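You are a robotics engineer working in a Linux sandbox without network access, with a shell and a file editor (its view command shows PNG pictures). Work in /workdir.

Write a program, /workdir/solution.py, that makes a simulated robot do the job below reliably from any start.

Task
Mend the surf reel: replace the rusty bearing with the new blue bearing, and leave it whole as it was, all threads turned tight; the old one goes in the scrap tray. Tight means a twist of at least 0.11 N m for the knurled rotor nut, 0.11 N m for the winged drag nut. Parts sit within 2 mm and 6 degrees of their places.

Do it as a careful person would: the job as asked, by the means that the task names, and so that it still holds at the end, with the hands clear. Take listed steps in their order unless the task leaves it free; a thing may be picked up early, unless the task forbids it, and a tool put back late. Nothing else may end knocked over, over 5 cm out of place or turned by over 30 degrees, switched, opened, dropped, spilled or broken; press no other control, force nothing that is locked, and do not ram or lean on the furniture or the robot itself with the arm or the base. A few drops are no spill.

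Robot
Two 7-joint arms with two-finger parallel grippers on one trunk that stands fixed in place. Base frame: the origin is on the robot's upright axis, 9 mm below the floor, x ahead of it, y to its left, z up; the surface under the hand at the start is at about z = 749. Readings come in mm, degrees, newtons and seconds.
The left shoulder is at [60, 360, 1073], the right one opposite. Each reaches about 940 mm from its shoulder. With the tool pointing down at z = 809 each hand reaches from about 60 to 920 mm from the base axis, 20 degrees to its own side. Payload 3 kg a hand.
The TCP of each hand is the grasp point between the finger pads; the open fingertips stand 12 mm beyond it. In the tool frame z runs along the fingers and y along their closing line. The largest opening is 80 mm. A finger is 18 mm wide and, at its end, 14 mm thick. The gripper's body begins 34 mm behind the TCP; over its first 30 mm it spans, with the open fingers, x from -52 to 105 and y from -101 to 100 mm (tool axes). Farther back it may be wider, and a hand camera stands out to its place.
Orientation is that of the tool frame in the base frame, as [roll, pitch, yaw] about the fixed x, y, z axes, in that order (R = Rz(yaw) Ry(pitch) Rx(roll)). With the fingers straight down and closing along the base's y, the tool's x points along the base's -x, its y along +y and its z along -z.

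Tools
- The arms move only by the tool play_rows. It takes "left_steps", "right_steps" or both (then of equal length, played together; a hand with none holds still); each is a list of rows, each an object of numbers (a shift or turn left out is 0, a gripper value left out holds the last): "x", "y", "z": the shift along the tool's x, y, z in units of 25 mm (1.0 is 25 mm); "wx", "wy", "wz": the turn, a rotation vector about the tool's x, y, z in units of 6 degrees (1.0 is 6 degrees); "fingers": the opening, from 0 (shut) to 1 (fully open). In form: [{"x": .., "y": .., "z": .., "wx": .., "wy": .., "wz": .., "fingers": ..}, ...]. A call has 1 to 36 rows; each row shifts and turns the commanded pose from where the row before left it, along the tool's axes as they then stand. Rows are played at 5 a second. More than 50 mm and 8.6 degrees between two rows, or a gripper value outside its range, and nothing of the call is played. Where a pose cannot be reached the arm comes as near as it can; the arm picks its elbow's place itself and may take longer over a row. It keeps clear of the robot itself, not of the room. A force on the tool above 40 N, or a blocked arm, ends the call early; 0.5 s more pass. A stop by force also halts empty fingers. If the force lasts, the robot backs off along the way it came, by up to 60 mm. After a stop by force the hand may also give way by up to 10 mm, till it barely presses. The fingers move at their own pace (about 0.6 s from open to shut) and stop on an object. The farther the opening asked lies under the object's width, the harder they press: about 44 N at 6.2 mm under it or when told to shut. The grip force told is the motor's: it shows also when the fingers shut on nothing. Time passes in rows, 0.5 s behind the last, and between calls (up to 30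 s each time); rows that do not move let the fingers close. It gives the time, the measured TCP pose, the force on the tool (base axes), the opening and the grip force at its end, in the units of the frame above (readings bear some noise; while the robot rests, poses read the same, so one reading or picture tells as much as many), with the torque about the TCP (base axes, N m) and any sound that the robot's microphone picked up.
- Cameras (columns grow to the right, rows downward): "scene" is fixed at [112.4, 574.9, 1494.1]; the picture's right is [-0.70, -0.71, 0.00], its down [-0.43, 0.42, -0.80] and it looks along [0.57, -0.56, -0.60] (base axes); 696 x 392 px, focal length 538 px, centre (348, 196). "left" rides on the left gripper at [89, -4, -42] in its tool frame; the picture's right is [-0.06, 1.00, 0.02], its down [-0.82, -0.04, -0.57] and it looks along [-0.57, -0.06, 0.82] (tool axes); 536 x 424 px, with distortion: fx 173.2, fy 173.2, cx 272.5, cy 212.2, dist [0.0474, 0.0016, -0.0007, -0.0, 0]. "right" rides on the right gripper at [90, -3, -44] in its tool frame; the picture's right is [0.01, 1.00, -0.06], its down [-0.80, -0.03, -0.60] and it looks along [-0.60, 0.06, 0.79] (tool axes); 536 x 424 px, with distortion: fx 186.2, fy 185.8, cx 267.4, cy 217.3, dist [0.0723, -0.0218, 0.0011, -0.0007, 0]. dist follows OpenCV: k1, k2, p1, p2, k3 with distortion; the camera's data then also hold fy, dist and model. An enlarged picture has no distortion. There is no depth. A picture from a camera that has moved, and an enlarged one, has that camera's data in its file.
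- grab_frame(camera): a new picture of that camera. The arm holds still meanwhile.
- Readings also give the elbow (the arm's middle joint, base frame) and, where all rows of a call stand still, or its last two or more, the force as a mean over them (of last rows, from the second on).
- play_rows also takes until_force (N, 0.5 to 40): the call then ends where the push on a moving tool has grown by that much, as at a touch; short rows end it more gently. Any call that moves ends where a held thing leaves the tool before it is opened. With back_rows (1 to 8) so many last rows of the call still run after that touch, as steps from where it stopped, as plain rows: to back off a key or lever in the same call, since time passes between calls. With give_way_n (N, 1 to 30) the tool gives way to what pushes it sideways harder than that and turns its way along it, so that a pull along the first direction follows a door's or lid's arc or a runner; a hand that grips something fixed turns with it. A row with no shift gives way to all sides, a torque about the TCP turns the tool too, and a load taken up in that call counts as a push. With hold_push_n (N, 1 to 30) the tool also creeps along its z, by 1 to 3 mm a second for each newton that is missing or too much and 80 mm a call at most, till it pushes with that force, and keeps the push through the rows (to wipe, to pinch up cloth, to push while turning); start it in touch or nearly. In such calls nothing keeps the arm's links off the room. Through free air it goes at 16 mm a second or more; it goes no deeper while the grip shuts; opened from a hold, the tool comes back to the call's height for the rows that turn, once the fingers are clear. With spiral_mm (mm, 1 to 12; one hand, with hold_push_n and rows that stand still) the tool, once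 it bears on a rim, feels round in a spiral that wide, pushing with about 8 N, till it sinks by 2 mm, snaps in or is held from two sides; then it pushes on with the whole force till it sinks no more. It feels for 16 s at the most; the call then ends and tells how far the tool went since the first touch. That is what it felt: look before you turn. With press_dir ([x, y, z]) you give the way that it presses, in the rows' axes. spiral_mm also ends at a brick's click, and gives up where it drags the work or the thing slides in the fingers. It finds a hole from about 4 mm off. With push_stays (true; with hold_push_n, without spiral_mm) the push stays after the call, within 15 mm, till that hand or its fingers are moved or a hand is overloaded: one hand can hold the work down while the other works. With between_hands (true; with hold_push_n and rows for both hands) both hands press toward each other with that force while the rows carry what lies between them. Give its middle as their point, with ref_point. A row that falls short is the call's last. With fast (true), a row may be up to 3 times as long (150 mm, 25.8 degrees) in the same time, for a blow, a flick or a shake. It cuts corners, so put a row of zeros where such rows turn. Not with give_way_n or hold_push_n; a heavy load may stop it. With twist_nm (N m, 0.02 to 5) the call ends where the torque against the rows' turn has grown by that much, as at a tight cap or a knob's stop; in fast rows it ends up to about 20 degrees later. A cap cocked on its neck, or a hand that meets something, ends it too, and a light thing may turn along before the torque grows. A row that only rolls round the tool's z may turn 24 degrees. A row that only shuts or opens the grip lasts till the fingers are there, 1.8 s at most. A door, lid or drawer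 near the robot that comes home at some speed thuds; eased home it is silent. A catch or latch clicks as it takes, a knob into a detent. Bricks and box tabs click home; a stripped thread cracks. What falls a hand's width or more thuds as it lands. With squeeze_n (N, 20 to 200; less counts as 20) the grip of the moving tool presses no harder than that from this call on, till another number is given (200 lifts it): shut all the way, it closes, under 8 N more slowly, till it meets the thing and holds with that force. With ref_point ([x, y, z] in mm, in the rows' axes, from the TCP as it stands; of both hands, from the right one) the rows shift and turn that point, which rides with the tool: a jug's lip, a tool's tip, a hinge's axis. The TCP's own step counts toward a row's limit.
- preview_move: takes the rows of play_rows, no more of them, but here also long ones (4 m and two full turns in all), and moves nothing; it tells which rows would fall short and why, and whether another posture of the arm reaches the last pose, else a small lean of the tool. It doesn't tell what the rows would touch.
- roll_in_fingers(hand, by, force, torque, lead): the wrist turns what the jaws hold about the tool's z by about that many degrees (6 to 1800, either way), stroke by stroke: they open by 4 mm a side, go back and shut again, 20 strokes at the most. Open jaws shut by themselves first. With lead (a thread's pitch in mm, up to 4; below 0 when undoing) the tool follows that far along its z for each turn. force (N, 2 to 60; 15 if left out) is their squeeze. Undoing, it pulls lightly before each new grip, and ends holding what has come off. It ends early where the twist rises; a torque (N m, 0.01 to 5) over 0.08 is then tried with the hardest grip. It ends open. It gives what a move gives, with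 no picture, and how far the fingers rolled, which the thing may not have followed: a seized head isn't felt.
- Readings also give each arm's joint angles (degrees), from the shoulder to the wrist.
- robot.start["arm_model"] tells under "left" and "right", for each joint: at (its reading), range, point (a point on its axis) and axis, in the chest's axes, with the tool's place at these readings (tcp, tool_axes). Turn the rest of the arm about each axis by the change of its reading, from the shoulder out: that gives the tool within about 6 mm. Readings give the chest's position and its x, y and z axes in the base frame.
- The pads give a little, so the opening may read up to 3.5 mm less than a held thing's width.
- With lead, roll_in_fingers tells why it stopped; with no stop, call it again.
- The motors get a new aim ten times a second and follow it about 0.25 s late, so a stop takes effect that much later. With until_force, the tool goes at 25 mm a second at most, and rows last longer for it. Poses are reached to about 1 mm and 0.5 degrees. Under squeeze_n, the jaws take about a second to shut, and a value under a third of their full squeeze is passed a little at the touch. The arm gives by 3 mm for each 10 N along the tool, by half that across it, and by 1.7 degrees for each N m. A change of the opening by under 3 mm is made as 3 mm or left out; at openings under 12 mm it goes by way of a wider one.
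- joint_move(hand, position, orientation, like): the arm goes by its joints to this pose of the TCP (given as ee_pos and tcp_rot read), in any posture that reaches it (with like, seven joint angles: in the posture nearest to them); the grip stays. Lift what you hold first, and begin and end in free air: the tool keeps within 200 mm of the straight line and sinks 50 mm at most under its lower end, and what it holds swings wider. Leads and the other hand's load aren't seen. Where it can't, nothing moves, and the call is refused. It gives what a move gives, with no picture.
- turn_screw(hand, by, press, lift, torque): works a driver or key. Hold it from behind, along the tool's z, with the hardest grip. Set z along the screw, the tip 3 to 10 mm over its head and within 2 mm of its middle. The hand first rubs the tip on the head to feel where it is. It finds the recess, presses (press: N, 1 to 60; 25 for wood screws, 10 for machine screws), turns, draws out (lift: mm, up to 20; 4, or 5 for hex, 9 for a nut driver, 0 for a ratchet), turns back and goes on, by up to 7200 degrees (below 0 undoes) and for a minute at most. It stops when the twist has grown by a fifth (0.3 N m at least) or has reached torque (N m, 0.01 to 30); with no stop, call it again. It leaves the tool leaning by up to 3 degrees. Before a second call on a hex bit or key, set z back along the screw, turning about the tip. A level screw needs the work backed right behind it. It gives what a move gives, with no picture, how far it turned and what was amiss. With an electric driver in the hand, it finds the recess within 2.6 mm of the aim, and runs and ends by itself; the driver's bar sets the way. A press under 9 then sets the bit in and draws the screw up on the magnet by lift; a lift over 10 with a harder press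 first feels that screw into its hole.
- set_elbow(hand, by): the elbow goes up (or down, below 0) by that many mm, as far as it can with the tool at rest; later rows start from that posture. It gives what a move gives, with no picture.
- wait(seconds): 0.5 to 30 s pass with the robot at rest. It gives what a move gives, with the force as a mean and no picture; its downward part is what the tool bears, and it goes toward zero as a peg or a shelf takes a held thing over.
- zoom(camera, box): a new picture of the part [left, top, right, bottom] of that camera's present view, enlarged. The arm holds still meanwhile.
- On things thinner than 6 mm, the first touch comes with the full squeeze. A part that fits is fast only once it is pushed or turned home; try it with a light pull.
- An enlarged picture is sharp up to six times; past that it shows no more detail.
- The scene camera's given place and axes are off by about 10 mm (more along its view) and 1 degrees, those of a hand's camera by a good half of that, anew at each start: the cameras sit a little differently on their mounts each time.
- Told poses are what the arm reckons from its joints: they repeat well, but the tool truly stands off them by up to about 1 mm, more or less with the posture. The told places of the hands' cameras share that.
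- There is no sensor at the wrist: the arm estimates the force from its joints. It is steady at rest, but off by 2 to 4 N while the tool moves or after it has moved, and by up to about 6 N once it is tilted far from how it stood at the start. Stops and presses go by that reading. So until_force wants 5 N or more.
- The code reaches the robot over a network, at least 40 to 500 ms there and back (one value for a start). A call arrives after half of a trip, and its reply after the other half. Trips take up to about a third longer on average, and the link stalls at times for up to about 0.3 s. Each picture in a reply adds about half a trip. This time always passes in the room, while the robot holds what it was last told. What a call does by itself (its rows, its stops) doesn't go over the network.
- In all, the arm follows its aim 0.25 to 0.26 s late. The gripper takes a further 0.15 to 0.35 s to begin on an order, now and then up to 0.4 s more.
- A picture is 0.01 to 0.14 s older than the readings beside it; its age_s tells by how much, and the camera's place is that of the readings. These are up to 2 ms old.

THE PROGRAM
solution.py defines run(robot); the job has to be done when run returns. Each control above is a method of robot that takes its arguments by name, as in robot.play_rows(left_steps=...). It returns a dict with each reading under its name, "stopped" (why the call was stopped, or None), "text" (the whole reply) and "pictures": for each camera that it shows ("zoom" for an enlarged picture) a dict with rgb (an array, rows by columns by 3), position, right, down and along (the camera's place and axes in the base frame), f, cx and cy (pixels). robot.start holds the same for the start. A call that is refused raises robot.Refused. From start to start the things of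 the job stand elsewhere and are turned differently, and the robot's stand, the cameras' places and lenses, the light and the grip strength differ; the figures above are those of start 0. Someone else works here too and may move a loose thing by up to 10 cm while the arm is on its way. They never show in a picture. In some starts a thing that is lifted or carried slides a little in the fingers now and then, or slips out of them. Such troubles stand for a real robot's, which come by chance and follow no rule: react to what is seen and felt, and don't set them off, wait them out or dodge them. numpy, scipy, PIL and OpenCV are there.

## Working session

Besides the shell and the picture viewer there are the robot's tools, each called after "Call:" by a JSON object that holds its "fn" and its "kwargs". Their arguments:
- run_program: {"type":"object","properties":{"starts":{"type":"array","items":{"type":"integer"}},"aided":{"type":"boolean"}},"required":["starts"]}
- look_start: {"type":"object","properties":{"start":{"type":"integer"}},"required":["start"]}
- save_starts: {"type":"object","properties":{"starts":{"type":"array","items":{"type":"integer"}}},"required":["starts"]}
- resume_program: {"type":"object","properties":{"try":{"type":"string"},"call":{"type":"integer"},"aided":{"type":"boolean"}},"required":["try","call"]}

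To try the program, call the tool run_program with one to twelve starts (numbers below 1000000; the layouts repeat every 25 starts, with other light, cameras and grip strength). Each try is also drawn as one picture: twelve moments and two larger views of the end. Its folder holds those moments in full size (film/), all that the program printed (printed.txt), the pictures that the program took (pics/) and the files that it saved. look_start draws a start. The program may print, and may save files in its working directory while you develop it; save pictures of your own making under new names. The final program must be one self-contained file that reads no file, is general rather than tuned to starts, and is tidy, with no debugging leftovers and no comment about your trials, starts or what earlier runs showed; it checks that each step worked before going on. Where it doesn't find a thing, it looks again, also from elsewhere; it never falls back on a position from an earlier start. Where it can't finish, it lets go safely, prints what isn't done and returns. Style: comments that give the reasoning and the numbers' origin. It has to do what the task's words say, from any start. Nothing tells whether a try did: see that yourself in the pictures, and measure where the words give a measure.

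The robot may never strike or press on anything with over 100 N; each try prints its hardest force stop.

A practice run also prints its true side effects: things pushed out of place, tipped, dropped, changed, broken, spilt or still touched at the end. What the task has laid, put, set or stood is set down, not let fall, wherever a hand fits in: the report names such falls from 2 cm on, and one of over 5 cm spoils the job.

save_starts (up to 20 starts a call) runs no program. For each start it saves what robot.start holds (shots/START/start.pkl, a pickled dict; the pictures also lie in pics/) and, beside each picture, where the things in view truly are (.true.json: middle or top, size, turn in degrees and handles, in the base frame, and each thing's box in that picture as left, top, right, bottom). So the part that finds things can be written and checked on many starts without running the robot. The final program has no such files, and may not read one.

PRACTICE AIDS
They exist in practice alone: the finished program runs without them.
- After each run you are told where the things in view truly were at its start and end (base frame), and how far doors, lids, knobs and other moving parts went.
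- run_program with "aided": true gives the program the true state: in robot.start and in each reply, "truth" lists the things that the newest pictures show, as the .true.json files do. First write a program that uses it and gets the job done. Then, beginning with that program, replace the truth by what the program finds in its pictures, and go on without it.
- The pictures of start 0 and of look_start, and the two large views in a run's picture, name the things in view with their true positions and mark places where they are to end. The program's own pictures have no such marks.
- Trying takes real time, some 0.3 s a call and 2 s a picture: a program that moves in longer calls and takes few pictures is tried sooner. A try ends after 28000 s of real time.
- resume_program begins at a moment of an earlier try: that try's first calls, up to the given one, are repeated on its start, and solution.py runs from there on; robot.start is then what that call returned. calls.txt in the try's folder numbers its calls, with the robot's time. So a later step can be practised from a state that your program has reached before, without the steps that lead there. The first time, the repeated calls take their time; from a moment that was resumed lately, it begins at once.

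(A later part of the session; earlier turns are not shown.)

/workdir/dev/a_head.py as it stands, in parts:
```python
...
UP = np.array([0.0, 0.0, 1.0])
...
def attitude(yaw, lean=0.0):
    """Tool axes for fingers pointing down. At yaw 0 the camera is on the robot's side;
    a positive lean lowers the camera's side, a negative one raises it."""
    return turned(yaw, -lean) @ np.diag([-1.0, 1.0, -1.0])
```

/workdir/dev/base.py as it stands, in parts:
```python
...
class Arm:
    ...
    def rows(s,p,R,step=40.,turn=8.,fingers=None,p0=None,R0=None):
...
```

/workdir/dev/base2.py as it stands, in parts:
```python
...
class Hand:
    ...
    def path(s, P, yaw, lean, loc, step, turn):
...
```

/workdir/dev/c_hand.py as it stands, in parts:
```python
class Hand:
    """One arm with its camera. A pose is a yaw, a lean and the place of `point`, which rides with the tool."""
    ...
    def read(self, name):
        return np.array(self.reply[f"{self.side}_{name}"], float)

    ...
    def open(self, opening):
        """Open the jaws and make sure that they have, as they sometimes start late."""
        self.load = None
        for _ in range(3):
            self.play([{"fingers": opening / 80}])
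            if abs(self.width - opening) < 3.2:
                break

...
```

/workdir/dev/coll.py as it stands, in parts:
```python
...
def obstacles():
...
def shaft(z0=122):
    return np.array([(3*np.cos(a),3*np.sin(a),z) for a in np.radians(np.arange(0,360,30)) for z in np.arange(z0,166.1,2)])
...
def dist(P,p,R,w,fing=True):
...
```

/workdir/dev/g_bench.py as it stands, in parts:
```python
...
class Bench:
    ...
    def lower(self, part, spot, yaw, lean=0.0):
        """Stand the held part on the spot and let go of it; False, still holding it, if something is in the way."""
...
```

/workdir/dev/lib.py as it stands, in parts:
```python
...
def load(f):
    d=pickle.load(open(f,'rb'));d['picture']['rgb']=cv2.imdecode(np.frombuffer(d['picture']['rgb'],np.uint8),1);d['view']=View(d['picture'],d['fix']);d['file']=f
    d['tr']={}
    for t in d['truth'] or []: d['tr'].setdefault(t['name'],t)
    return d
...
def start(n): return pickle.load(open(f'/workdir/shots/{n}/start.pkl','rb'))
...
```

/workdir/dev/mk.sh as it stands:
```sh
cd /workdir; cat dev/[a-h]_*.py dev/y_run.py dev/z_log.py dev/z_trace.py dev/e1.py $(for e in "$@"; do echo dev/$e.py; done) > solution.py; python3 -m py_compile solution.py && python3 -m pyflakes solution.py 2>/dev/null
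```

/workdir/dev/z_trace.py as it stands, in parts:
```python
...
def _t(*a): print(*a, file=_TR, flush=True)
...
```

```bash
cd /workdir; cat dev/b_view.py dev/d_fit.py dev/e_reel.py dev/f_part.py; cat dev/e1.py dev/e2.py dev/e6.py dev/e7.py dev/z_trace.py dev/tr.sh
```

```text
class View:
    """A picture with its camera, corrected by `fix` (shift in mm, turn in degrees, camera axes).
    `white` is the colour that this camera gives the grey table."""

    def __init__(self, picture, fix=np.zeros(6), white=None):
        self.picture = picture
        self.rgb = np.asarray(picture["rgb"], np.float32)
        self.white = np.median(self.rgb) if white is None else white
        self.focal = np.array([picture["f"], picture.get("fy") or picture["f"]])
        self.middle = np.array([picture["cx"], picture["cy"]])
        self.correct(fix)

    def correct(self, fix):
        told = np.array([self.picture[k] for k in ("right", "down", "along")], float).T
        self.eye = np.array(self.picture["position"], float) + told @ fix[:3]
        self.axes = told @ Rotation.from_rotvec(fix[3:], degrees=True).as_matrix()

    def project(self, points):
        seen = (np.asarray(points, float) - self.eye) @ self.axes
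        depth = np.maximum(seen[..., 2], 1.0)
        x, y = seen[..., 0] / depth, seen[..., 1] / depth
        if self.picture.get("dist") is not None:
            k1, k2, p1, p2, k3 = self.picture["dist"]
            r2 = np.minimum(x * x + y * y, 3.5)  # the polynomial folds back outside the picture
            gain = 1 + r2 * (k1 + r2 * (k2 + r2 * k3))
            x, y = (x * gain + 2 * p1 * x * y + p2 * (r2 + 2 * x * x),
                    y * gain + 2 * p2 * x * y + p1 * (r2 + 2 * y * y))
        return np.stack([x, y], -1) * self.focal + self.middle

    def colours(self, points, image=None):
        """What the picture (or an image of its size) shows at the points; NaN outside it."""
        image = self.rgb if image is None else image
        pixels = self.project(points).astype(np.float32)
        flat = pixels.reshape(-1, 1, 2)
        values = [cv2.remap(image, flat[i:i + 30000], None, cv2.INTER_LINEAR, borderValue=(np.nan,) * 4)
                  for i in range(0, len(flat), 30000)]  # remap takes under 2**15 rows
        return np.concatenate(values).reshape(pixels.shape[:-1] + image.shape[2:])

    def on_level(self, pixels, z):
        """Where the rays through pixels of an undistorted picture meet the height z."""
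        flat = (np.asarray(pixels, float) - self.middle) / self.focal
        rays = np.concatenate([flat, np.ones(flat.shape[:-1] + (1,))], -1) @ self.axes.T
        return self.eye + rays * ((z - self.eye[2]) / rays[..., 2])[..., None]


def spokes(count):
    angles = np.arange(count) * 2 * math.pi / count
    return np.stack([np.cos(angles), np.sin(angles), np.zeros(count)], -1)


def level_grid(middle, reach, pitch):
    steps = np.arange(-round(reach / pitch), round(reach / pitch) + 1) * pitch
    x, y = np.meshgrid(steps, steps, indexing="ij")
    return middle + np.stack([x, y, np.zeros_like(x)], -1)


def rim_pixels(view, middle, radius, wall, span, step=0):
    """Edge pixels within `span` mm of the outline of an upright disc whose top is at `middle`,
    and how far under that top each lies: where the wall faces the camera the outline is its foot.
    `step` is +1 or -1 where it's known to get brighter or darker outwards."""
    outward = spokes(120)
    drop = np.where(outward @ (view.eye - middle) > radius, wall, 0.0)
    offsets = np.linspace(-span, span, 2 * round(span / 0.08) + 1)
    points = (middle - drop[:, None] * UP)[:, None] + outward[:, None] * (radius + offsets)[:, None]
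    slope = np.gradient(cv2.GaussianBlur(view.colours(points), (0, 1), 2.0), axis=1)
    strength = np.nan_to_num(step * slope.sum(-1) if step else np.linalg.norm(slope, axis=-1))
    best = np.clip(strength.argmax(1), 1, len(offsets) - 2)
    before, peak, after = (strength[np.arange(len(best)), best + k] for k in (-1, 0, 1))
    clear = (peak > np.maximum(before, after)) & (peak > 0.3 * np.median(peak))
    between = 0.5 * (after - before) / np.maximum(2 * peak - before - after, 1e-6)  # the parabola's top
    found = radius + offsets[best] + between * (offsets[1] - offsets[0])
    return view.project(middle - drop[:, None] * UP + outward * found[:, None])[clear], drop[clear]


def rim_misfit(view, pixels, drop, middle, radius):
    return np.linalg.norm((view.on_level(pixels, middle[2] - drop) - middle)[:, :2], axis=1) - radius


def spot_flange(view, guess, reach):
    """Middle of the spool's pale flange round the black drag nut, and how well it matches (0 to 1)."""
    grid = level_grid(guess, reach + 30, 0.5)
    grey = view.colours(grid).mean(-1)
    grey = np.nan_to_num(grey, nan=np.nanmedian(grey))
    radius = np.linalg.norm(level_grid(TCP, 30, 0.5), axis=-1)
    pattern = np.select([radius < 17, radius < 27.5], [0.0, 1.0], 0.35).astype(np.float32)
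    match = cv2.matchTemplate(grey, pattern, cv2.TM_CCOEFF_NORMED)
    i, j = np.unravel_index(match.argmax(), match.shape)
    return grid[i + 60, j + 60], float(match[i, j])


def ramp(value, low, high):
    return np.clip(np.nan_to_num((value - low) / (high - low)), 0, 1)


def reel_likeness(view, feet):
    """How much the picture looks like the whole reel standing at each of these places (0 to 1):
    orange skirt, teal line, pale flange, black nut."""
    toward = (view.eye - feet) * (1, 1, 0)
    toward /= np.linalg.norm(toward, axis=-1, keepdims=True) + 1e-6
    aside = np.cross(UP, toward)

    def band(radius, height, angles):
        ways = [toward * math.cos(a) + aside * math.sin(a) for a in np.radians(angles)]
        return np.array([view.colours(feet + radius * way + height * UP) for way in ways]) + 4

    skirt, line = band(28, 124, (-30, 0, 30)), band(25, 146, (-30, 0, 30))
    flange, nut = band(23, 157, (-100, -50, 0, 50, 100)), band(8, 162, (0, 120, 240))
    orange = ramp((skirt[..., 0] - skirt[..., 1:].max(-1)) / skirt.sum(-1), 0.05, 0.18).mean(0)
    teal = ramp(np.minimum(line[..., 1] - line[..., 0], 3 * (line[..., 1] - 0.9 * line[..., 2]))
                / line.sum(-1), 0.02, 0.12).mean(0)
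    ring = ramp(flange.min(-1) / nut.max(-1).mean(0), 1.1, 2.0).mean(0)
    return ((orange + 0.1) * (teal + 0.3) * (ring + 0.1) / 1.573).astype(np.float32)


def reel_candidates(views):
    """Likely places of the reel's foot, the best first. The cameras disagree by a
    centimetre or two, so each one's evidence is spread that far before they are added."""
    feet = level_grid(np.array([600.0, 0.0, TABLE]), 480, 4)
    maps = [reel_likeness(view, feet) for view in views]
    votes = sum(cv2.GaussianBlur(cv2.dilate(m, np.ones((7, 7))), (0, 0), 2.5) for m in maps)
    found = []
    while len(found) < 3 and votes.max() > 0.3:
        best = np.unravel_index(votes.argmax(), votes.shape)
        found.append(feet[best])
        votes[np.linalg.norm(feet - feet[best], axis=-1) < 70] = 0
    return found


def calibrate(views, guess):
    """The hand camera's error, and the middles of the spool's flange and of the drag nut's disc.
    Both rims must come out at one place from every view."""
    spread = np.repeat([6.0, 0.6], 3)  # how far the told camera pose may be off
    pixels = [view.project(spot_flange(view, guess, 30)[0]) for view in views]

    def middles_apart(q):
        for view in views:
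            view.correct(q[:6])
        return np.concatenate([(view.on_level(pixel, q[8]) - q[6:])[:2] for view, pixel in zip(views, pixels)]
                              + [q[:6] / spread, (q[8:] - guess[2]) / 20])

    def rims_apart(q):
        misfits = [0.1 * q[:6] / spread]
        for view, (flange, nut) in zip(views, rims):
            view.correct(q[:6])
            misfits += [rim_misfit(view, *flange, q[6:9], q[12]), rim_misfit(view, *nut, q[9:12], q[13])]
        return np.concatenate(misfits)

    q = least_squares(middles_apart, np.r_[np.zeros(6), guess]).x
    q = np.r_[q, q[6:] + 5.5 * UP, 27.3, 16.9]
    for span in (3.0, 1.5, 0.8):
        rims = []
        for view in views:
            view.correct(q[:6])
            edge, drop = rim_pixels(view, q[6:9], q[12], 1.0, span, -1)
            far = drop == 0  # the flange's near side shows two edges close together
            rims.append(((edge[far], drop[far]), rim_pixels(view, q[9:12], q[13], 4.6, span, +1)))
        fit = least_squares(rims_apart, q, loss="cauchy", f_scale=span / 4)
        q = fit.x
    rims_apart(q)
    return q[:6], q[6:9], q[9:12], float(np.median(abs(fit.fun)))


def rotor_angle(views, foot):
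    """Direction of the rotor's bail. The dark tops of its two arms give the angle, the bright wire the side."""
    ring = spokes(16)
    arms = np.vstack([ring * (6.0, 3.1, 0) + (0, side * 35.0, 56) for side in (1, -1)])
    outward = 0.8 * np.vstack([ring, ring])
    wire = np.array([heading(a) for a in range(-70, 71, 5)])

    def brightness(points, angle):
        return np.array([np.log(view.colours(foot + points @ turned(angle, 0).T).mean(-1) + 10) for view in views])

    def arm_edges(angle):
        step = brightness(arms + outward, angle) - brightness(arms - outward, angle)
        return np.nansum(np.minimum(np.maximum(step, -0.5 * step), 0.5))

    def wire_gleam(angle):
        inside, on, outside = (brightness(wire * r + (51 + 5 * wire[:, :1]) * UP, angle) for r in (36.5, 38.7, 41))
        return np.nansum(np.minimum(abs(on - inside), 0.3) + np.minimum(abs(on - outside), 0.3))

    angles = np.arange(-90, 90, 0.5)
    scores = np.array([arm_edges(angle) for angle in angles])
    angle = angles[sum(np.roll(scores, k) for k in range(-2, 3)).argmax()]
    return float(max((angle, angle + 180), key=wire_gleam))


# How well a pixel has a colour (0 to 1), given as shares of the bare table's red, green and blue.
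# The limits leave room for shade and for the colours' own scatter.

def blue(r, g, b):
    return ramp((b - r) / (b + r), 0.12, 0.28) * ramp(b / g, 1.1, 1.3)


def teal(r, g, b):
    return ramp(g / r, 1.05, 1.3) * ramp(g / b, 0.85, 0.95)


def red(r, g, b):
    return ramp(r / np.maximum(g, b), 1.5, 2.0)


def orange(r, g, b):
    return ramp(r / g, 1.1, 1.35) * ramp(r / b, 1.3, 1.8)


def rusty(r, g, b):
    return ramp(r / g, 1.1, 1.28) * ramp(r / g, 2.4, 2.0) * ramp(g / b, 0.85, 1.0) * ramp(g, 0.78, 0.62)


def brass(r, g, b):
    return ramp(g / b, 1.15, 1.5) * ramp(r / g, 1.55, 1.35) * ramp(r / g, 0.85, 0.95)


def pale(r, g, b):
    return ramp(np.min([r, g, b], 0) / np.max([r, g, b], 0), 0.58, 0.74) * ramp(g, 0.42, 0.68)


def black(r, g, b):
    return ramp(np.max([r, g, b], 0), 0.85, 0.65)


def edge_field(image, faint):
    """Edges as complex numbers of twice their direction, so that either sign counts. All that are stronger
    than `faint` count alike: steel on the grey table has next to no contrast."""
    along_x, along_y = np.gradient(cv2.GaussianBlur(image, (0, 0), 0.8), axis=(0, 1))
    edges = np.nan_to_num(((along_x + 1j * along_y) ** 2).sum(-1))
    return edges / (abs(edges) + faint ** 2)


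def summed(values, weights):
    return cv2.filter2D(values.astype(np.float32), -1, weights.astype(np.float32), borderType=cv2.BORDER_CONSTANT)


class Shape:
    """A part as a set of tubes: colour, inner and outer radius, bottom and top, and for
    those that aren't whole, from which x to which. `lies` are the ways it comes to rest on a table."""

    def __init__(self, *tubes, lies=(UPRIGHT, ON_EDGE), ribs=0):
        self.lies, self.colours = lies, [tube[0] for tube in tubes]
        self.radius, self.height = (max(tube[k] for tube in tubes) for k in (2, 4))
        self.round = all(len(tube) == 5 for tube in tubes)
        self.pitch = max(0.5, self.radius / 35)  # mm a pixel of its drawings
        grain = self.pitch / 1.8  # fine enough to leave no pixel empty
        layers = np.outer(np.linspace(0, self.height, math.ceil(self.height / grain) + 1), UP)
        grid = (level_grid(TCP, self.radius, grain).reshape(-1, 1, 3) + layers).reshape(-1, 3)
        measures = np.hypot(grid[:, 0], grid[:, 1]), grid[:, 2], grid[:, 0]
        points, faces = [], []
        for n, (_, *limits) in enumerate(tubes):
            depths = np.array([(measures[k // 2] - limit) * (-1) ** k for k, limit in enumerate(limits)])
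            skin = abs(depths.min(0) - grain / 2) < 0.51 * grain
            points.append(grid[skin] - self.height / 2 * UP)
            faces.append(6 * n + depths[:, skin].argmin(0))
        self.points, self.faces = np.vstack(points), np.concatenate(faces)
        outer_wall = self.faces == 6 * len(tubes) - 5
        self.ribs = 3 * (outer_wall & (np.sin(ribs * np.angle(self.points @ (1, 1j, 0))) > 0))

    def rest_height(self, lie):
        """How high its middle is when it touches the table."""
        return -(self.points @ turned(0, *lie)[2]).min()

    def drawings(self, eye, lie, angles):
        """Which of its faces shows where (255 for none), seen from `eye` and drawn on the level of its middle."""
        points = self.points @ turned(0, *lie).T
        order = np.argsort(points[:, 2])  # what is higher is drawn later
        points, faces = points[order], (self.faces + self.ribs * (lie == ON_EDGE))[order]
        scale = eye[2] / (eye[2] - points[:, 2])
        spread, shift = points @ (1, 1j, 0) * scale, eye @ (1, 1j, 0) * (1 - scale)
        for angle in np.radians(angles):
            flat = (spread * np.exp(1j * angle) + shift) / self.pitch
            cells = np.round([flat.real, flat.imag]).astype(int)
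            half = abs(cells).max() + 3
            drawing = np.full((2 * half + 1, 2 * half + 1), 255, np.uint8)
            drawing[tuple(cells + half)] = faces
            yield drawing

    def matches(self, view, guess, reach, lie, angles):
        """For each angle, how well the picture shows it within `reach` of the guess (0 to 1), and where.
        Its lines must be there both along and across it, or any straight edge would pass for a ring on edge."""
        middle = self.rest_height(lie) * UP
        places = level_grid(guess, reach + self.radius + self.height / 2 + 2, self.pitch)
        image = view.colours(places + middle)
        edges = edge_field(np.log(image + 20), 0.03)
        shares = np.moveaxis((cv2.GaussianBlur(image, (0, 0), 0.8) + 4) / (view.white + 4), -1, 0)
        tints = [colour(*shares) for colour in self.colours]
        in_reach = abs(places - guess).max(-1) < reach
        for angle, drawing in zip(angles, self.drawings(view.eye - guess - middle, lie, angles)):
            lines = edge_field((drawing[..., None] == np.unique(drawing)).astype(np.float32), 0.4)
            across = (lines * np.exp(-2j * math.radians(angle))).real > 0
            fits = [np.maximum(summed(edges.real, some.real) + summed(edges.imag, some.imag), 0) / abs(some).sum()
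                    for some in lines * abs(lines) * [across, ~across]]
            walls = (drawing % 6 < 2) == (lie[0] % 180 == 0)  # these are in shade, or mirror the table
            trust = (drawing < 255) * np.where(walls, 0.25, 1)
            colour = sum(summed(tint, trust * (drawing // 6 == n)) for n, tint in enumerate(tints)) / trust.sum()
            score = np.sqrt(fits[0] * fits[1]) * colour ** 2 * in_reach
            i, j = np.unravel_index(score.argmax(), score.shape)
            peak = np.s_[max(i - 3, 0):i + 4, max(j - 3, 0):j + 4]
            weights = np.maximum(score[peak] - 0.8 * score[i, j], 1e-12)
            yield score[i, j], *np.tensordot(weights, places[peak], 2) / weights.sum()

    def spot(self, views, guess, reach, lies=None):
        """How it lies and points by all the views, and each view's score and place for that."""
        def best(lie, angles, guesses, within):
            angles = [0] if self.round and lie[0] % 180 == 0 else angles
            found = np.array([list(self.matches(*each, within, lie, angles)) for each in zip(views, guesses)])
            k = found[..., 0].sum(0).argmax()
            return lie, float(angles[k]), found[:, k, 0], found[:, k, 1:]

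        def refined(lie):
            _, angle, _, places = best(lie, range(0, 360, 12), [guess] * len(views), reach)
            return best(lie, angle + np.arange(-7, 8), places, 4)

        # Upright and upside down, a ring has the same outline, and the lines inside it are faint.
        return max(map(refined, lies or self.lies),
                   key=lambda found: found[2].sum() * (1.25 if self.round and found[0] == UPSIDE_DOWN else 1))


def spot_tray(view, guess, reach):
    """Corners of the yellow tray (100 by 80 mm, its rim 22 mm up), or None."""
    grid = level_grid(guess, reach, 2)
    r, g, b = np.moveaxis(view.colours(grid + 20 * UP) + 4, -1, 0)
    mask = cv2.morphologyEx(np.uint8((r > 1.8 * b) & (g > 0.61 * r)), cv2.MORPH_CLOSE, np.ones((3, 3)))
    for outline in cv2.findContours(mask, cv2.RETR_EXTERNAL, cv2.CHAIN_APPROX_SIMPLE)[0]:
        box = cv2.minAreaRect(outline)
        if abs(2 * np.sort(box[1]) - (80, 100)).sum() < 35 and cv2.contourArea(outline) > 0.7 * np.prod(box[1]):
            return np.array([grid[0, 0] + (2 * i, 2 * j, 0) for j, i in cv2.boxPoints(box)])
    return None


def _dump(job,k):
    b=job.bench
    _pk.dump(dict(k=k,calls=_S['calls'],job={a:v for a,v in vars(job).items() if isinstance(v,(float,int,np.ndarray))},
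      parts={a:dict(place=v.place,angle=v.angle,lie=v.lie) for a,v in vars(job).items() if isinstance(v,Part)},
      hands=[(h.side,h.fix,h.yaw,h.lean,h.point,h.first_pose,{**h.first_picture,'rgb':None}) for h in job.hands],facing=b.facing,tray=b.tray),open('state%02d.pk'%k,'wb'))
_steps=Repair.steps;_OUT=[];_FROM=[0,99]
def steps(job):
    _S['job']=job
    def wrap(k,name,step):
        def g():
            _LOG['tag']='%02d '%k+name.split()[-1];_t('=====',k,name);t=job.hands[0].reply['clock'];step();_dump(job,k+1)
            _OUT.append('%d:%.0f'%(k,job.bench.hand.reply['clock']-t))
            if k==1: print('axis',job.axis,'slack %.2f'%job.slack,job.bench.facing,job.hand.side)
        return name,g
    return [wrap(k,*s) for k,s in enumerate(_steps(job))][_FROM[0]:_FROM[1]]
Repair.steps=steps
_run=run
def run(robot):
    _run(_Robot(robot));print(*_OUT)
_ns=Repair.nut_stroke
def nut_stroke(job,a,b,lean,z,**o):
    r=_ns(job,a,b,lean,z,**o)
    if lean==50:
        t=_truth(job) if job.robot.start.get('truth') else {}
        _S.setdefault('wr',[]).append('%s%s'%('.' if r else '*%.0f'%abs(job.hand.yaw-a),''.join('[%.0f]'%v['yaw'] for k,v in t.items() if 'rotor nut' in k)))
    return r
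Repair.nut_stroke=nut_stroke
_wn=Repair.wrench_nut
def wrench_nut(job,tw):
    r=_wn(job,tw);print('wrench',*_S.pop('wr'),'yaw %.0f'%job.hand.yaw,job.hand.read('joint angles').round());return r
Repair.wrench_nut=wrench_nut
def run(robot):
    job=_S['job']=Repair(robot);h,o=job.hands;job.axis=ax=np.array([621.62, 60.39, 740.8])
    def look():
        r=robot.grab_frame(camera=h.side)
        return [((np.array(t['centre'])-ax)[2].round(),t.get('tilt')) for t in r.get('truth') or [] if 'retainer' in t['name']]
    Z=lambda z:ax+z*UP
    for method in ('twist','gentle','slow'):
      for hold,rise in ((35.3,59),(36.3,59),(34.3,59),(35.8,59),(36.6,52)):
        h.point=np.array([0,-hold,rise]);h.move(Z(90),0,0);h.move(Z(84),0,0);h.settle(Z(84),.6);F0=h.read('contact_force')
        h.grip(job.rotor);s=f"{method} {hold} {rise} w={h.width} {h.place-ax} dF={h.read('contact_force')-F0}";p=h.place;fs=[]
        if method=='twist':
            for k in range(4):
                h.move(p+UP*3*(k+1),(15,-15,15,0)[k],turn=4);fs.append((h.place-p)[2])
        elif method=='gentle':
            for k in range(8): h.move(p+UP*1.5*(k+1));fs.append((h.place-p)[2])
        else: fs.append(h.move(p+UP*12,step=.8,until_force=15))
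        ok=h.move(p+UP*40,step=4,until_force=12);print(s,np.array(fs),ok,look())
        ok=h.feel(Z(84.3),step=2)
        if h.place[2]-ax[2]>85.5: print('not down',h.place-ax)
        h.open(17)
_I=Hand.__init__
def _init(self,robot,side):
    robot.start.setdefault('pictures',{});robot.start['pictures']=robot.start['pictures'] or {};robot.start['pictures'].setdefault(side,None);_I(self,robot,side)
Hand.__init__=_init
def run(robot):
    job=_S['job']=Repair(robot);h,o=job.hands;job.axis=ax=np.array(AX);job.hand=h;F=-5;job.bench=Bench(job.hands,ax,F,[])
    Z=lambda z:ax+z*UP
    h.yaw=3;h.resync();h.point=np.array([5.,0,12]);print(h.place-ax,h.yaw,h.lean)
    h.open(25)
    def look():
        r=robot.grab_frame(camera=h.side)
        return '/'.join('%.0f'%wrapped(t.get('yaw')+95) for t in r.get('truth') or [] if 'rotor nut' in t['name'])
    def st(way,mid,sw,lean,z,turn):
        if abs(h.lean-lean)>2 or abs(h.yaw-mid)>50:
            if h.lean<30: h.follow([(Z(118.5),y,h.lean) for y in (h.yaw,F-90)])
            job.reach_nut(mid,lean,z)
        r=_ns(job,mid-way*sw,mid+way*sw,lean,z,turn=turn);return look()
    V={'deep slow':(F,8,50,112,2),'deep fast':(F,8,50,112,8),'deep long':(F,22,50,112,7.5),'deep long slow':(F,22,50,112,2),'shallow':(F-90,44,25,116,7.5),'shallow slow':(F-90,44,25,116,2),'shallow short':(F-90,8,25,116,2)}
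    print(look(),'deep fast undo',*[st(1,*V['deep fast']) for k in range(3)])
    for name,v in V.items():
        u=[st(1,F-90,25,25,116,7.5)]
        print(name,'undo',*u,'do',*[st(-1,*v) for k in range(8 if v[1]<10 else 4)],flush=True)
_I=Hand.__init__
def _init(self,robot,side):
    robot.start.setdefault('pictures',{});robot.start['pictures']=robot.start['pictures'] or {};robot.start['pictures'].setdefault(side,None);_I(self,robot,side)
Hand.__init__=_init
AX= [652.81, 46.9, 734.2]

# lets go of each part once during take_off, at a chosen moment, to exercise the recovery
_lo=Repair.lift_off;_DONE=set()
def lift_off(job,part):
    h=job.hand;b=job.bench
    if part.name in _DONE or part.place is not None: return _lo(job,part)
    _DONE.add(part.name);mode=(len(_DONE)+int(job.axis[1]))%3
    if mode==0:
        b.held,h.load=part,part.grip;h.move(at_height(h.place,min(h.place[2]+25,job.axis[2]+160) if part is not job.drag_nut else h.place[2]+1),step=5)
    else:
        _lo(job,part)
        if mode==2:
            spot,yaw=b.free_spot(part,h,0.0,h.lean);b.travel(spot+18*UP,yaw,h.lean)
    print('LET GO',part.name,mode,(h.place-job.axis).round());_t('DROP',part.name,mode)
    h.open(min(80,h.width+6));h.play([{}]*4)
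    if mode==2 and len(_DONE)%2: b.travel(job.on_axis(200),h.yaw,h.lean)
    raise Slipped
Repair.lift_off=lift_off
_tv=Bench.travel;_DONE2=set()
def travel(b,goal,yaw,lean=0.0,point=None,opening=None):
    h=b.hand;part=b.held
    if not h.load or np.linalg.norm(goal-b.axis-(SHAFT_TOP+3)*UP)>.01 or part.name in _DONE2: return _tv(b,goal,yaw,lean,point,opening)
    _DONE2.add(part.name);mode=(len(_DONE2)+int(b.axis[0]))%3
    if mode: _tv(b,goal+8*UP,yaw,lean)
    if mode==2: h.move(goal);h.settle(goal);h.feel(goal-6*UP,force=6,step=1.5)
    print('LET GO on',part.name,mode,(h.place-b.axis).round());_t('DROP',part.name,mode)
    h.open(min(80,h.width+6));h.play([{}]*4)
    raise Slipped
Bench.travel=travel
# ---------------- development trace ----------------
np.set_printoptions(precision=1, suppress=True, linewidth=200)
_TR = open("trace.txt", "w"); _S = {"job": None, "calls": 0}
def _t(*a): print(*a, file=_TR, flush=True)
def _state(h):
    j = _S["job"]; ax = j.axis if j is not None and j.axis is not None else np.zeros(3)
    return f"#{_S['calls']} t={h.reply['clock']} {h.side[0]} at={h.place-ax} y={h.yaw:.0f} l={h.lean:.0f} w={h.width} g={h.read('grasp_force'):.0f} F={h.read('contact_force')} Tz={h.read('torque')[2]} j={h.read('joint angles')[[2,0,1,6]].round()} err={h.place-h.aim} nud={h.nudge}"
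def _wrap(cls, name, depth):
    f = getattr(cls, name)
    def g(self, *a, **k):
        r = f(self, *a, **k)
        h = self if isinstance(self, Hand) else self.hand
        args = [x.name if isinstance(x, Part) else round(x, 1) for x in a if isinstance(x, (Part, int, float))]
        if h is not None: _t(" " * depth + name, *args, "->", r if not isinstance(r, (list, View, tuple)) else round(r[0], 2) if name == "sight" else "..", _state(h))
        return r
    setattr(cls, name, g)
for _n in ("move", "roll", "feel", "grip", "settle", "press", "unwind"): _wrap(Hand, _n, 4)
for _n in ("travel", "pick", "set_down", "fetch", "lower", "sight", "sight_tray", "stand_up"): _wrap(Bench, _n, 2)
class _Robot:
    def __init__(s, r): s.r = r; s.start = r.start; s.Refused = r.Refused
    def __getattr__(s, n):
        f = getattr(s.r, n)
        def g(**k):
            _S["calls"] += 1; r = f(**k)
            known = ('clock', 'left_', 'right_', 'chest ', 'left joints', 'right joints', 'stops so far')
            if n in ("play_rows", "joint_move"):
                for l in r["text"].split("\n"):
                    if not l.startswith(known): _t("      |", l[:200])
                    if "left the tool" in l or "passed its limit" in l or "out of reach" in l and _S.get("oor") != _LOG["tag"]:
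                        print("!!", r["clock"], _LOG["tag"], l[:50])
                        if "out of reach" in l: _S["oor"] = _LOG["tag"]
            if n in ("zoom", "grab_frame"): _note(r)
            return r
        return g
_SEEN = {}
def _note(r):
    names = [t["name"] for t in r.get("truth") or []]
    for t in r.get("truth") or []:
        if names.count(t["name"]) > 1 or "pawl" in t["name"]: continue
        c = np.array(t.get("centre") or t.get("top")); old = _SEEN.get(t["name"]); _SEEN[t["name"]] = c
        j = _S["job"]; ax = j.axis if j.axis is not None else np.zeros(3)
        if old is None or np.linalg.norm(c - old) > 1.9: _t("   TRUTH", r.get("clock"), t["name"], None if old is None else old - ax, "->", c - ax, t.get("yaw"), t.get("tilt"))
_sr = Shape.spot
def _spot(self, views, *a):
    r = _sr(self, views, *a); ax = _S["job"].axis; _t("   spot", r[0], r[1], *r[2].round(2), *(r[3] - (0 if ax is None else ax))[:2, :2]); return r
Shape.spot = _spot
def _truth(job, hand=None):
    h = hand or job.hand; out = {}
    for cam in (h.side, "scene"):
        for t in job.robot.grab_frame(camera=cam).get("truth") or []: out.setdefault(t["name"], t)
    return out
# usage: tr.sh run start step [grep -v pattern]
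awk "/===== $3 /{f=1} /===== $(($3+1)) /{f=0} f" /workdir/runs/$1_start$2/trace.txt | grep -v "${4:-XXXX}" | sed -e 's/ Tz=.*//; s/  */ /g; s/\[ /[/g; s/ t=[0-9.]*//; s/ -> / /; s/; the commanded.*//; s/stopped in row/stop/; s/the force on the tool/force/; s/ g=[0-9]*//' | cut -c1-150
```

```bash
cd /workdir; cat dev/coll3.py; cat dev/coll.py | head -50; grep -h "^axis" runs/0{68,75,77}_*/printed.txt; grep -h wrench runs/077_*/printed.txt; ls runs | tail -20; df -h . | tail -1
```

```text
exec(open('/workdir/dev/lib.py').read())
import re
NAMES={'drag nut':'winged drag nut','spool':'surf reel spool','shim':'red spool shim','clicker gear':'clicker gear','rotor nut':'knurled rotor nut','rotor':'surf reel rotor','retainer':'bearing retainer','rusty bearing':'rusty bearing','blue bearing':'blue bearing'}
out=[]
for d in sorted(glob.glob('/workdir/runs/06[2-4]_*')):
    V=[]
    if not glob.glob(d+'/state*.pk'): continue
    for f in sorted(glob.glob(d+'/v*.pkl')):
        x=pickle.load(open(f,'rb'));x['file']=f;del x['picture'];V.append(x)
    ax=pickle.load(open(sorted(glob.glob(d+'/state*.pk'))[-1],'rb'))['job']['axis']
    white={}
    for x in V:
        if x['kind']=='zoom' and x['side'] not in white and abs(x['target'][2]-ax[2])<3: white[x['side']]=np.median(load(x['file'])['view'].rgb,(0,1))
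    byc={x['clock']:i for i,x in enumerate(V)};seen=[]
    for l in open(d+'/trace.txt'):
        m=re.match(r'\s*sight (.*?) (0\.\d+) -> ([\d.e-]+) .*? t=([\d.]+)',l)
        if not m or float(m[3])<.17: continue
        i=byc[float(m[4])];a,b=V[i-1],V[i];g=at_height(b['target'],ax[2])
        if any(n==m[1] and np.linalg.norm(g-q)<6 for n,q in seen): continue
        seen.append((m[1],g))
        ts=[t for x in V[max(i-3,0):i+2] for t in x['truth'] or [] if t['name']==NAMES[m[1]] and np.linalg.norm(np.array(t['centre'])[:2]-g[:2])<35]
        out.append(dict(n=m[1],fs=[a['file'],b['file']],guess=g,white=white[b['side']],t=ts[-1] if ts else None,rel=g-ax,s=d[-11:]))
pickle.dump(out,open('/workdir/dev/cases2.pk','wb'));print(len(out),sum(c['t'] is None for c in out))
import numpy as np,sys
sys.path.insert(0,'dev')
from base import *
# obstacle points in reel frame (axis at 0, z rel. table), bail toward +x
def obstacles():
    P=[]
    for z in np.arange(92,140.1,1.5):
        hw=8.2-(z-92)/48*2.5
        rin=31.2 if z>108 else 31.2-(108-z)*0.6
        for x in np.linspace(-hw,hw,7):
            for y in (rin,35,39.8):
                P+= [(x,y,z),(x,-y,z)]
    for a in np.radians(np.arange(-90,91,2)):
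        for d in((0,1.5),(0,-1.5),(-1.5,0)):
            P.append(((38.5+d[0])*np.cos(a),(38.5+d[0])*np.sin(a),133+5*np.cos(a)+d[1]))
    for a in np.radians(np.arange(0,360,6)):
        for r in (12,17,22): P.append((r*np.cos(a),r*np.sin(a),106))
    return np.array(P)
def shaft(z0=122):
    return np.array([(3*np.cos(a),3*np.sin(a),z) for a in np.radians(np.arange(0,360,30)) for z in np.arange(z0,166.1,2)])
def box(q,lo,hi):
    d=np.maximum(np.array(lo)-q,q-np.array(hi)); return np.linalg.norm(np.maximum(d,0),axis=1)+np.minimum(d.max(1),0)
def dist(P,p,R,w,fing=True):
    q=(P-p)@R
    s=12-q[:,2]; t=np.clip(14+(s-19)*12/18,14,26); tin=np.clip((s-19)*0.7+9,9,19)*(s>18.5)*(s<36)+ (s>=36)*11
    ay=abs(q[:,1])-w/2
    d=np.stack([abs(q[:,0])-9.5,np.maximum(tin-ay,(ay-t)*np.where((s>19)&(s<37),.83,1)),np.maximum(-s,s-47)],1)
    df=np.linalg.norm(np.maximum(d,0),axis=1)+np.minimum(d.max(1),0)
    dp=box(q,(-20,-101,-100),(20,100,-34.5)); db=box(q,(-52,-16,-80),(-30,16,-43))
    dc=np.linalg.norm(q-(87,0,-62),axis=1)-19
    return df.min(),dp.min(),min(db.min(),dc.min())
if __name__=='__main__':
  O=obstacles();S=shaft()
  for th in (35,45,55,65,75,90):
    best=[]
    for zc in (3,6,8):      # tool z of the point on the axis
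     for h in (114,116,118):
      for xc in (-4,0,4):
        ok=[]
        for az in range(0,50):
            R=tilt(az,th);p=np.array([0,0,h])-R@np.array([xc,0,zc])
            d=dist(O,p,R,25);ds=dist(S,p,R,20)
            if min(d)<1 or min(ds[1:])<1.5: break
            ok.append(az)
        best.append((len(ok)-1,zc,h,xc))
    best.sort(reverse=True);print(th,best[:7], [b for b in best if b[1]==3][:2])
axis [599.2  84.1 750. ] slack 0.00 91.0 1.0 left
axis [620.8  59.9 741.1] slack 0.61 178.0 -3.5 left
axis [ 746.2 -115.3  737.6] slack 0.35 61.0 -1.5 right
axis [652.1  47.1 734.2] slack 1.10 64.0 -5.0 left
axis [770.7 161.6 732.6] slack 0.24 96.0 7.0 left
axis [574.7  43.3 741.7] slack 1.88 14.0 1.0 left
axis [529.4   3.8 740.1] slack 1.45 87.0 -2.0 left
axis [785.4 -79.7 740. ] slack 1.89 68.0 5.0 right
axis [631.5  13.2 740.6] slack 0.14 91.0 1.0 left
axis [763.  -83.5 739.4] slack 1.42 22.0 0.5 right
axis [541.7  55.6 734.4] slack 1.28 169.0 -3.5 left
axis [785.8 154.1 749. ] slack 1.29 108.0 4.0 left
axis [652.6  46.5 734.8] slack 0.84 64.0 -5.0 left
axis [770.  162.6 732.4] slack 0.04 97.0 7.0 left
axis [574.4  42.7 740.8] slack 2.04 16.0 1.0 left
axis [529.9   3.5 740.3] slack 1.52 87.0 -1.5 left
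axis [784.8 -80.  738.9] slack 2.00 68.0 5.0 right
axis [631.6  12.1 740.9] slack 0.10 90.0 1.0 left
axis [769.9 162.5 732.7] slack 0.00 7.0 left
axis [529.8   3.4 739.8] slack 1.69 -1.5 left
axis [631.6  12.2 740.7] slack 0.00 1.0 left
axis [762.1 -82.8 739.9] slack 1.37 0.5 right
axis [542.9  55.7 733.8] slack 1.33 -3.5 left
axis [785.2 152.6 747.2] slack 1.63 4.5 left
wrench .[-49] .[1] yaw 29 [ -15.   52.   45.   98. -108.   58.  117.]
wrench *1[178] *9[177] *1[177] *0[177] *1[178] *0[178] .[176] .[176] yaw -12 [ -25.   54.   43.   97. -131.   19.  102.]
wrench .[-59] .[-17] yaw 20 [122.  81. -70. 126.  61.  23.  43.]
wrench .[-80] .[-34] yaw 23 [ -20.   72.   74.  112. -124.   91.  119.]
wrench .[-80] .[-36] yaw 22 [ -10.   52.   32.   90. -129.    9.  103.]
wrench .[82] .[82] yaw 28 [ -14.   55.   35.   88. -129.    5.   96.]
wrench *1[115] *0[115] .[115] *1[117] *5[115] *6[115] .[115] .[115] yaw -20 [  -4.   50.   38.   94. -105.   52.  114.]
wrench .[-66] .[-22] yaw 18 [ 78.  48. -27. 109. 116. -33. -43.]
wrench .[-55] .[-9] yaw 26 [  -9.   49.   37.   94. -103.   52.  115.]
wrench .[128] .[128] yaw 34 [ -4.  49.  34.  92. -96.  56. 117.]
wrench *8[148] *1[149] *0[147] *5[148] *4[148] *0[147] .[147] .[147] yaw -20 [ -20.   53.   36.   90. -128.    8.   97.]
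071_start161
072_start161
073_start161
073_start175
073_start176
073_start177
074_start161
075_start178
075_start179
075_start180
075_start181
075_start182
075_start183
076_start178
077_start179
077_start181
077_start183
077_start184
077_start185
077_start186
/dev/vda        252G  7.1G   75G   9% /
```

```bash
cd /workdir; python3 -c "
import pickle,glob
f=sorted(glob.glob('shots/*/start.pkl'))
print(f)
s=pickle.load(open(f[0],'rb'))
import pprint;pprint.pprint(s['arm_model']['left'],width=200)
"; cat dev/z_log.py dev/lib.py dev/ed.py
```

```text
['shots/0/start.pkl', 'shots/1/start.pkl', 'shots/10/start.pkl', 'shots/11/start.pkl', 'shots/2/start.pkl', 'shots/25/start.pkl', 'shots/26/start.pkl', 'shots/27/start.pkl', 'shots/28/start.pkl', 'shots/29/start.pkl', 'shots/3/start.pkl', 'shots/30/start.pkl', 'shots/31/start.pkl', 'shots/32/start.pkl', 'shots/33/start.pkl', 'shots/34/start.pkl', 'shots/35/start.pkl', 'shots/36/start.pkl', 'shots/4/start.pkl', 'shots/5/start.pkl', 'shots/50/start.pkl', 'shots/51/start.pkl', 'shots/52/start.pkl', 'shots/53/start.pkl', 'shots/54/start.pkl', 'shots/55/start.pkl', 'shots/56/start.pkl', 'shots/57/start.pkl', 'shots/6/start.pkl', 'shots/7/start.pkl', 'shots/8/start.pkl', 'shots/9/start.pkl']
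{'at': [7.37, -5.15, 5.32, 107.03, 0.48, 78.13, 12.55],
 'axis': [[0.0, 0.0, -1.0], [0.1283, 0.9917, 0.0], [0.0891, -0.0115, -0.996], [0.2193, 0.9756, 0.0083], [-0.9551, 0.2129, 0.2061], [0.2176, 0.976, 0.0], [0.0004, -0.0001, 1.0]],
 'point': [[60.0, 360.0, 0.0], [60.0, 360.0, 0.0], [31.8, 363.6, 314.7], [112.0, 345.6, 322.1], [495.2, 259.4, 323.7], [495.2, 259.4, 323.7], [581.1, 240.3, 216.7]],
 'range': [[-164.0, 164.0], [-99.0, 99.0], [-164.0, 164.0], [6.0, 174.0], [-164.0, 164.0], [-33.0, 179.0], [-209.0, 119.0]],
 'slides': [False, False, False, False, False, False, False],
 'tcp': [581.0, 240.3, 116.7],
 'tool_axes': [[-1.0, 0.0003, 0.0004], [0.0003, 1.0, 0.0001], [-0.0004, 0.0001, -1.0]]}
# ---------------- development logging ----------------
import pickle as _pk
_LOG = {"n": 0, "tag": ""}
def _save(hand, view, kind, target=None):
    p = dict(view.picture); p["rgb"] = cv2.imencode(".png", np.asarray(p["rgb"], np.uint8))[1].tobytes()
    d = dict(picture=p, kind=kind, target=target, tag=_LOG["tag"], tcp=hand.tcp, axes=hand.axes, yaw=hand.yaw, lean=hand.lean,
             width=hand.width, side=hand.side, fix=hand.fix, truth=hand.reply.get("truth"), clock=hand.reply.get("clock"))
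    _pk.dump(d, open("v%03d_%s.pkl" % (_LOG["n"], _LOG["tag"].replace(" ", "-")), "wb")); _LOG["n"] += 1
_cu, _pi = Hand.close_up, Hand.picture
def _close_up(self, target, radius):
    v = _cu(self, target, radius); _save(self, v, "zoom", np.array(target)); return v
def _picture(self):
    v = _pi(self); _save(self, v, "plain"); return v
Hand.close_up, Hand.picture = _close_up, _picture
import glob,pickle,os,sys,json
import numpy as np,cv2
from PIL import Image
np.set_printoptions(precision=2,suppress=True,linewidth=170)
for _f in sorted(glob.glob('/workdir/dev/[a-h]_*.py')): exec(compile(open(_f).read(),_f,'exec'))
def load(f):
    d=pickle.load(open(f,'rb'));d['picture']['rgb']=cv2.imdecode(np.frombuffer(d['picture']['rgb'],np.uint8),1);d['view']=View(d['picture'],d['fix']);d['file']=f
    d['tr']={}
    for t in d['truth'] or []: d['tr'].setdefault(t['name'],t)
    return d
def loads(pat): return [load(f) for f in sorted(glob.glob('/workdir/runs/'+pat+'.pkl'))]
def sheet(ims,cols,w=268,out='/workdir/pics/m.png',labels=None):
    ims=[np.clip(np.nan_to_num(i),0,255).astype(np.uint8) for i in ims];ims=[i if i.ndim==3 else np.dstack([i]*3) for i in ims]
    h=int(ims[0].shape[0]*w/ims[0].shape[1]);ims=[cv2.resize(i,(w,h),interpolation=cv2.INTER_AREA if w<i.shape[1] else cv2.INTER_CUBIC) for i in ims]
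    for i,l in zip(ims,labels or []): cv2.putText(i,str(l),(2,12),0,.45,(255,255,0),1)
    while len(ims)%cols: ims.append(ims[0]*0)
    Image.fromarray(np.vstack([np.hstack(ims[i:i+cols]) for i in range(0,len(ims),cols)])).save(out)
def truth(n):
    o={}
    for f in glob.glob(f'/workdir/shots/{n}/**/*.true.json',recursive=True):
        d=json.load(open(f)); d=d if isinstance(d,list) else d.get('things',d)
        for t in d: o.setdefault(t['name'],t)
    return o
def start(n): return pickle.load(open(f'/workdir/shots/{n}/start.pkl','rb'))
def dots(im,view,P,col=(255,0,255)):
    for u,v in view.project(np.asarray(P).reshape(-1,3)):
        if 0<=u<im.shape[1]-1 and 0<=v<im.shape[0]-1: im[int(round(v)),int(round(u))]=col
    return im
class _R: start=start(1)
JOB=Repair(_R);PARTS={p.name:p for p in vars(JOB).values() if isinstance(p,Part)}
class Ed:
    def __init__(s,f): s.f='/workdir/dev/'+f; s.t=open(s.f).read()
    def __enter__(s): return s
    def __exit__(s,e,*a):
        if e is None: open(s.f,'w').write(s.t)
    def __call__(s,a,b,n=1):
        assert s.t.count(a)>=1 and (n==0 or s.t.count(a)==n),(s.t.count(a),a); s.t=s.t.replace(a,b)
    def span(s,a,b,new):
        i=s.t.index(a); j=s.t.index(b,i+1); s.t=s.t[:i]+new+s.t[j:]
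```

```bash
cd /workdir; cat > /tmp/c4.py <<'E'
import sys; sys.path.insert(0,'/workdir/dev')
from coll import *
exec(open('/workdir/dev/a_head.py').read())
O=obstacles();S=shaft()
for lean in (50,-42,-45,-50,-55,-60):
  for z in (112,114.5):
    pt=np.array([5*np.sign(lean),0,12.]);out=[]
    for az in (0,15,20,25,30,35,40,45):
        R=attitude(az+(180 if lean<0 else 0),lean);p=np.array([0,0,z])-R@pt
        out.append('%d:%.1f'%(az,min(dist(O,p,R,25))))
    print(lean,z,*out,np.round(dist(S,p,R,20),1))
E
python3 /tmp/c4.py
cat > dev/e8.py <<'E'

def run(robot):
    def prev(h,poses):
        t,A=h.tcp,h.axes;rows=[]
        for p,R in poses:
            s=A.T@(p-t);w=Rotation.from_matrix(A.T@R).as_rotvec(degrees=True);t,A=p,R
            rows.append(dict(zip(("x","y","z","wx","wy","wz"),map(float,(*s/25,*w/6)))))
        return robot.preview_move(**{h.side+'_steps':rows})['text']
    first=[0,0]
    for side in ('left','right'):
        h=Hand(robot,side);s=h.sign
        for x,y in ((505,0),(530,3),(543,56),(515,120),(575,43),(620,60),(680,47),(720,150),(785,154),(780,20)):
            out=[]
            for lean,a,b in ((50,-22,22),(-50,-22,22),(-50,0,28),(-45,0,28)):
                o=''
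                for rot in (-20,-10,0,15):
                    pt=np.array([5*np.sign(lean),0,12.]);ax=np.array([x,s*y,738.]);m=s*(rot-(180 if lean<0 else 0))
                    P=lambda z,yaw,l:(ax+z*UP-attitude(yaw,l)@pt,attitude(yaw,l))
                    c=m+s*(a+b)/2
                    t=prev(h,[P(190,c/2,0),P(190,c,0),P(190,c,lean),P(112,c,lean),P(112,m+s*a,lean),P(112,m+s*b,lean),P(112,m+s*a,lean),P(190,m+s*a,lean),P(190,m+s*a,0)])
                    bad='short' in t and 'none' not in t.lower()
                    _t(side,x,y,lean,a,b,rot,t)
                    if not first[bad]: first[bad]=1;print(t[:600])
                    o+='X' if bad else '.'
                out.append(o)
            print(side,x,y,*out,flush=True)
E
sh dev/mk.sh e8
```

```text
50 112 0:2.6 15:-2.0 20:-2.2 25:-2.2 30:-6.9 35:-6.9 40:-7.0 45:-7.3 [ 7.1 16.7 18.1]
50 114.5 0:3.2 15:-2.0 20:-2.1 25:-2.1 30:-2.1 35:-6.3 40:-5.8 45:-6.0 [ 7.1 16.7 19.7]
-42 112 0:0.8 15:-2.1 20:-2.1 25:-2.2 30:-4.8 35:-5.1 40:-5.3 45:-5.2 [ 7.1  9.7 45.6]
-42 114.5 0:1.8 15:-2.1 20:-2.1 25:-2.2 30:-2.1 35:-2.3 40:-2.6 45:-2.1 [ 7.1  9.6 48. ]
-45 112 0:1.8 15:-2.0 20:-2.1 25:-2.2 30:-6.7 35:-7.0 40:-6.2 45:-6.3 [ 7.1 12.3 45.1]
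-45 114.5 0:2.2 15:-1.9 20:-2.1 25:-2.2 30:-2.2 35:-4.2 40:-4.4 45:-4.5 [ 7.1 12.3 47.6]
-50 112 0:2.6 15:-2.0 20:-2.2 25:-2.2 30:-6.9 35:-6.9 40:-7.0 45:-7.3 [ 7.1 16.7 45. ]
-50 114.5 0:3.2 15:-2.0 20:-2.1 25:-2.1 30:-2.1 35:-6.3 40:-5.8 45:-6.0 [ 7.1 16.7 47.5]
-55 112 0:2.3 15:-1.9 20:-2.1 25:-2.2 30:-5.4 35:-6.4 40:-6.2 45:-6.2 [ 7.1 20.9 45. ]
-55 114.5 0:4.7 15:-1.5 20:-2.0 25:-2.2 30:-2.2 35:-5.8 40:-5.8 45:-6.0 [ 7.1 20.9 47.5]
-60 112 0:2.1 15:-0.9 20:-2.0 25:-2.1 30:-2.2 35:-5.7 40:-5.1 45:-4.9 [ 7.1 24.9 45.5]
-60 114.5 0:4.6 15:-0.5 20:-2.1 25:-2.1 30:-2.1 35:-5.8 40:-5.8 45:-4.6 [ 7.1 24.9 47.9]
```

Call:
{"fn": "run_program", "kwargs": {"starts": [185], "aided": true}}

```text
start 185: the program ran to its end; ended at 109 s after 320 calls; force stops 0; side effects: none; picture: runs/078_start185/film.png
truly, at the start (base frame, mm): blue bearing middle [420.0, 100.0, 739.0], turned 65.0 degrees; surf reel rotor middle [550.0, 54.0, 846.0], turned -93.0 degrees; surf reel spool middle [542.0, 55.0, 866.0], turned -93.0 degrees; winged drag nut middle [542.0, 55.0, 901.0], turned -9.0 degrees; scrap tray top [491.0, -93.0, 738.0], turned -81.0 degrees; scrap tray middle [491.0, -93.0, 745.0], turned -81.0 degrees; red pawl middle [535.0, 322.0, 738.0], turned 68.0 degrees; red pawl middle [513.0, 393.0, 738.0], turned -7.0 degrees; bronze click wheel middle [489.0, 434.0, 737.0], turned -52.0 degrees; pawl spring middle [639.0, 375.0, 738.0], turned 165.0 degrees; surf reel leaflet middle [798.0, 55.0, 866.0], turned -79.0 degrees
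truly, at the end (base frame, mm): blue bearing middle [420.0, 100.0, 739.0], turned 65.0 degrees; surf reel rotor middle [550.0, 54.0, 846.0], turned -93.0 degrees; surf reel spool middle [542.0, 55.0, 866.0], turned -93.0 degrees; winged drag nut middle [542.0, 55.0, 901.0], turned -9.0 degrees; scrap tray top [491.0, -93.0, 738.0], turned -81.0 degrees; scrap tray middle [491.0, -93.0, 745.0], turned -81.0 degrees; red pawl middle [535.0, 322.0, 738.0], turned 68.0 degrees; red pawl middle [513.0, 393.0, 738.0], turned -7.0 degrees; bronze click wheel middle [489.0, 434.0, 737.0], turned -52.0 degrees; pawl spring middle [639.0, 375.0, 738.0], turned 165.0 degrees; surf reel leaflet middle [798.0, 55.0, 866.0], turned -79.0 degrees
left hand would fall short: row 1, 2, 4, 5, 6, 7, 8, 9 (row 1: the arm would meet the other arm; short by 12.0 mm and 0.0 degrees; no clear posture reaches the last pose from here; it does with the tool turned by [-11.0, 10.0, 0.0] degrees about the base axes)
left 505 0 XXXX XXXX XXXX XXXX
left 530 3 XXXX XXXX XXXX XXXX
every row is in reach
left 543 56 .... .... .... ....
left 515 120 .... .... .... ....
left 575 43 .... .... ...X ...X
left 620 60 .... .... ...X ...X
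left 680 47 .... .... ...X ...X
left 720 150 .... .... .... ....
left 785 154 .... .... .... ....
left 780 20 .... .... .... ....
right 505 0 .... .... .... ....
right 530 3 .... .... .... ....
right 543 56 .... .... .... ....
right 515 120 .... .... .... ....
right 575 43 .... .... .... ....
right 620 60 .... .... .... ....
right 680 47 .... .... .... ....
right 720 150 .... .... .... ....
right 785 154 .... .... .... ....
right 780 20 .... .... .... ....
```

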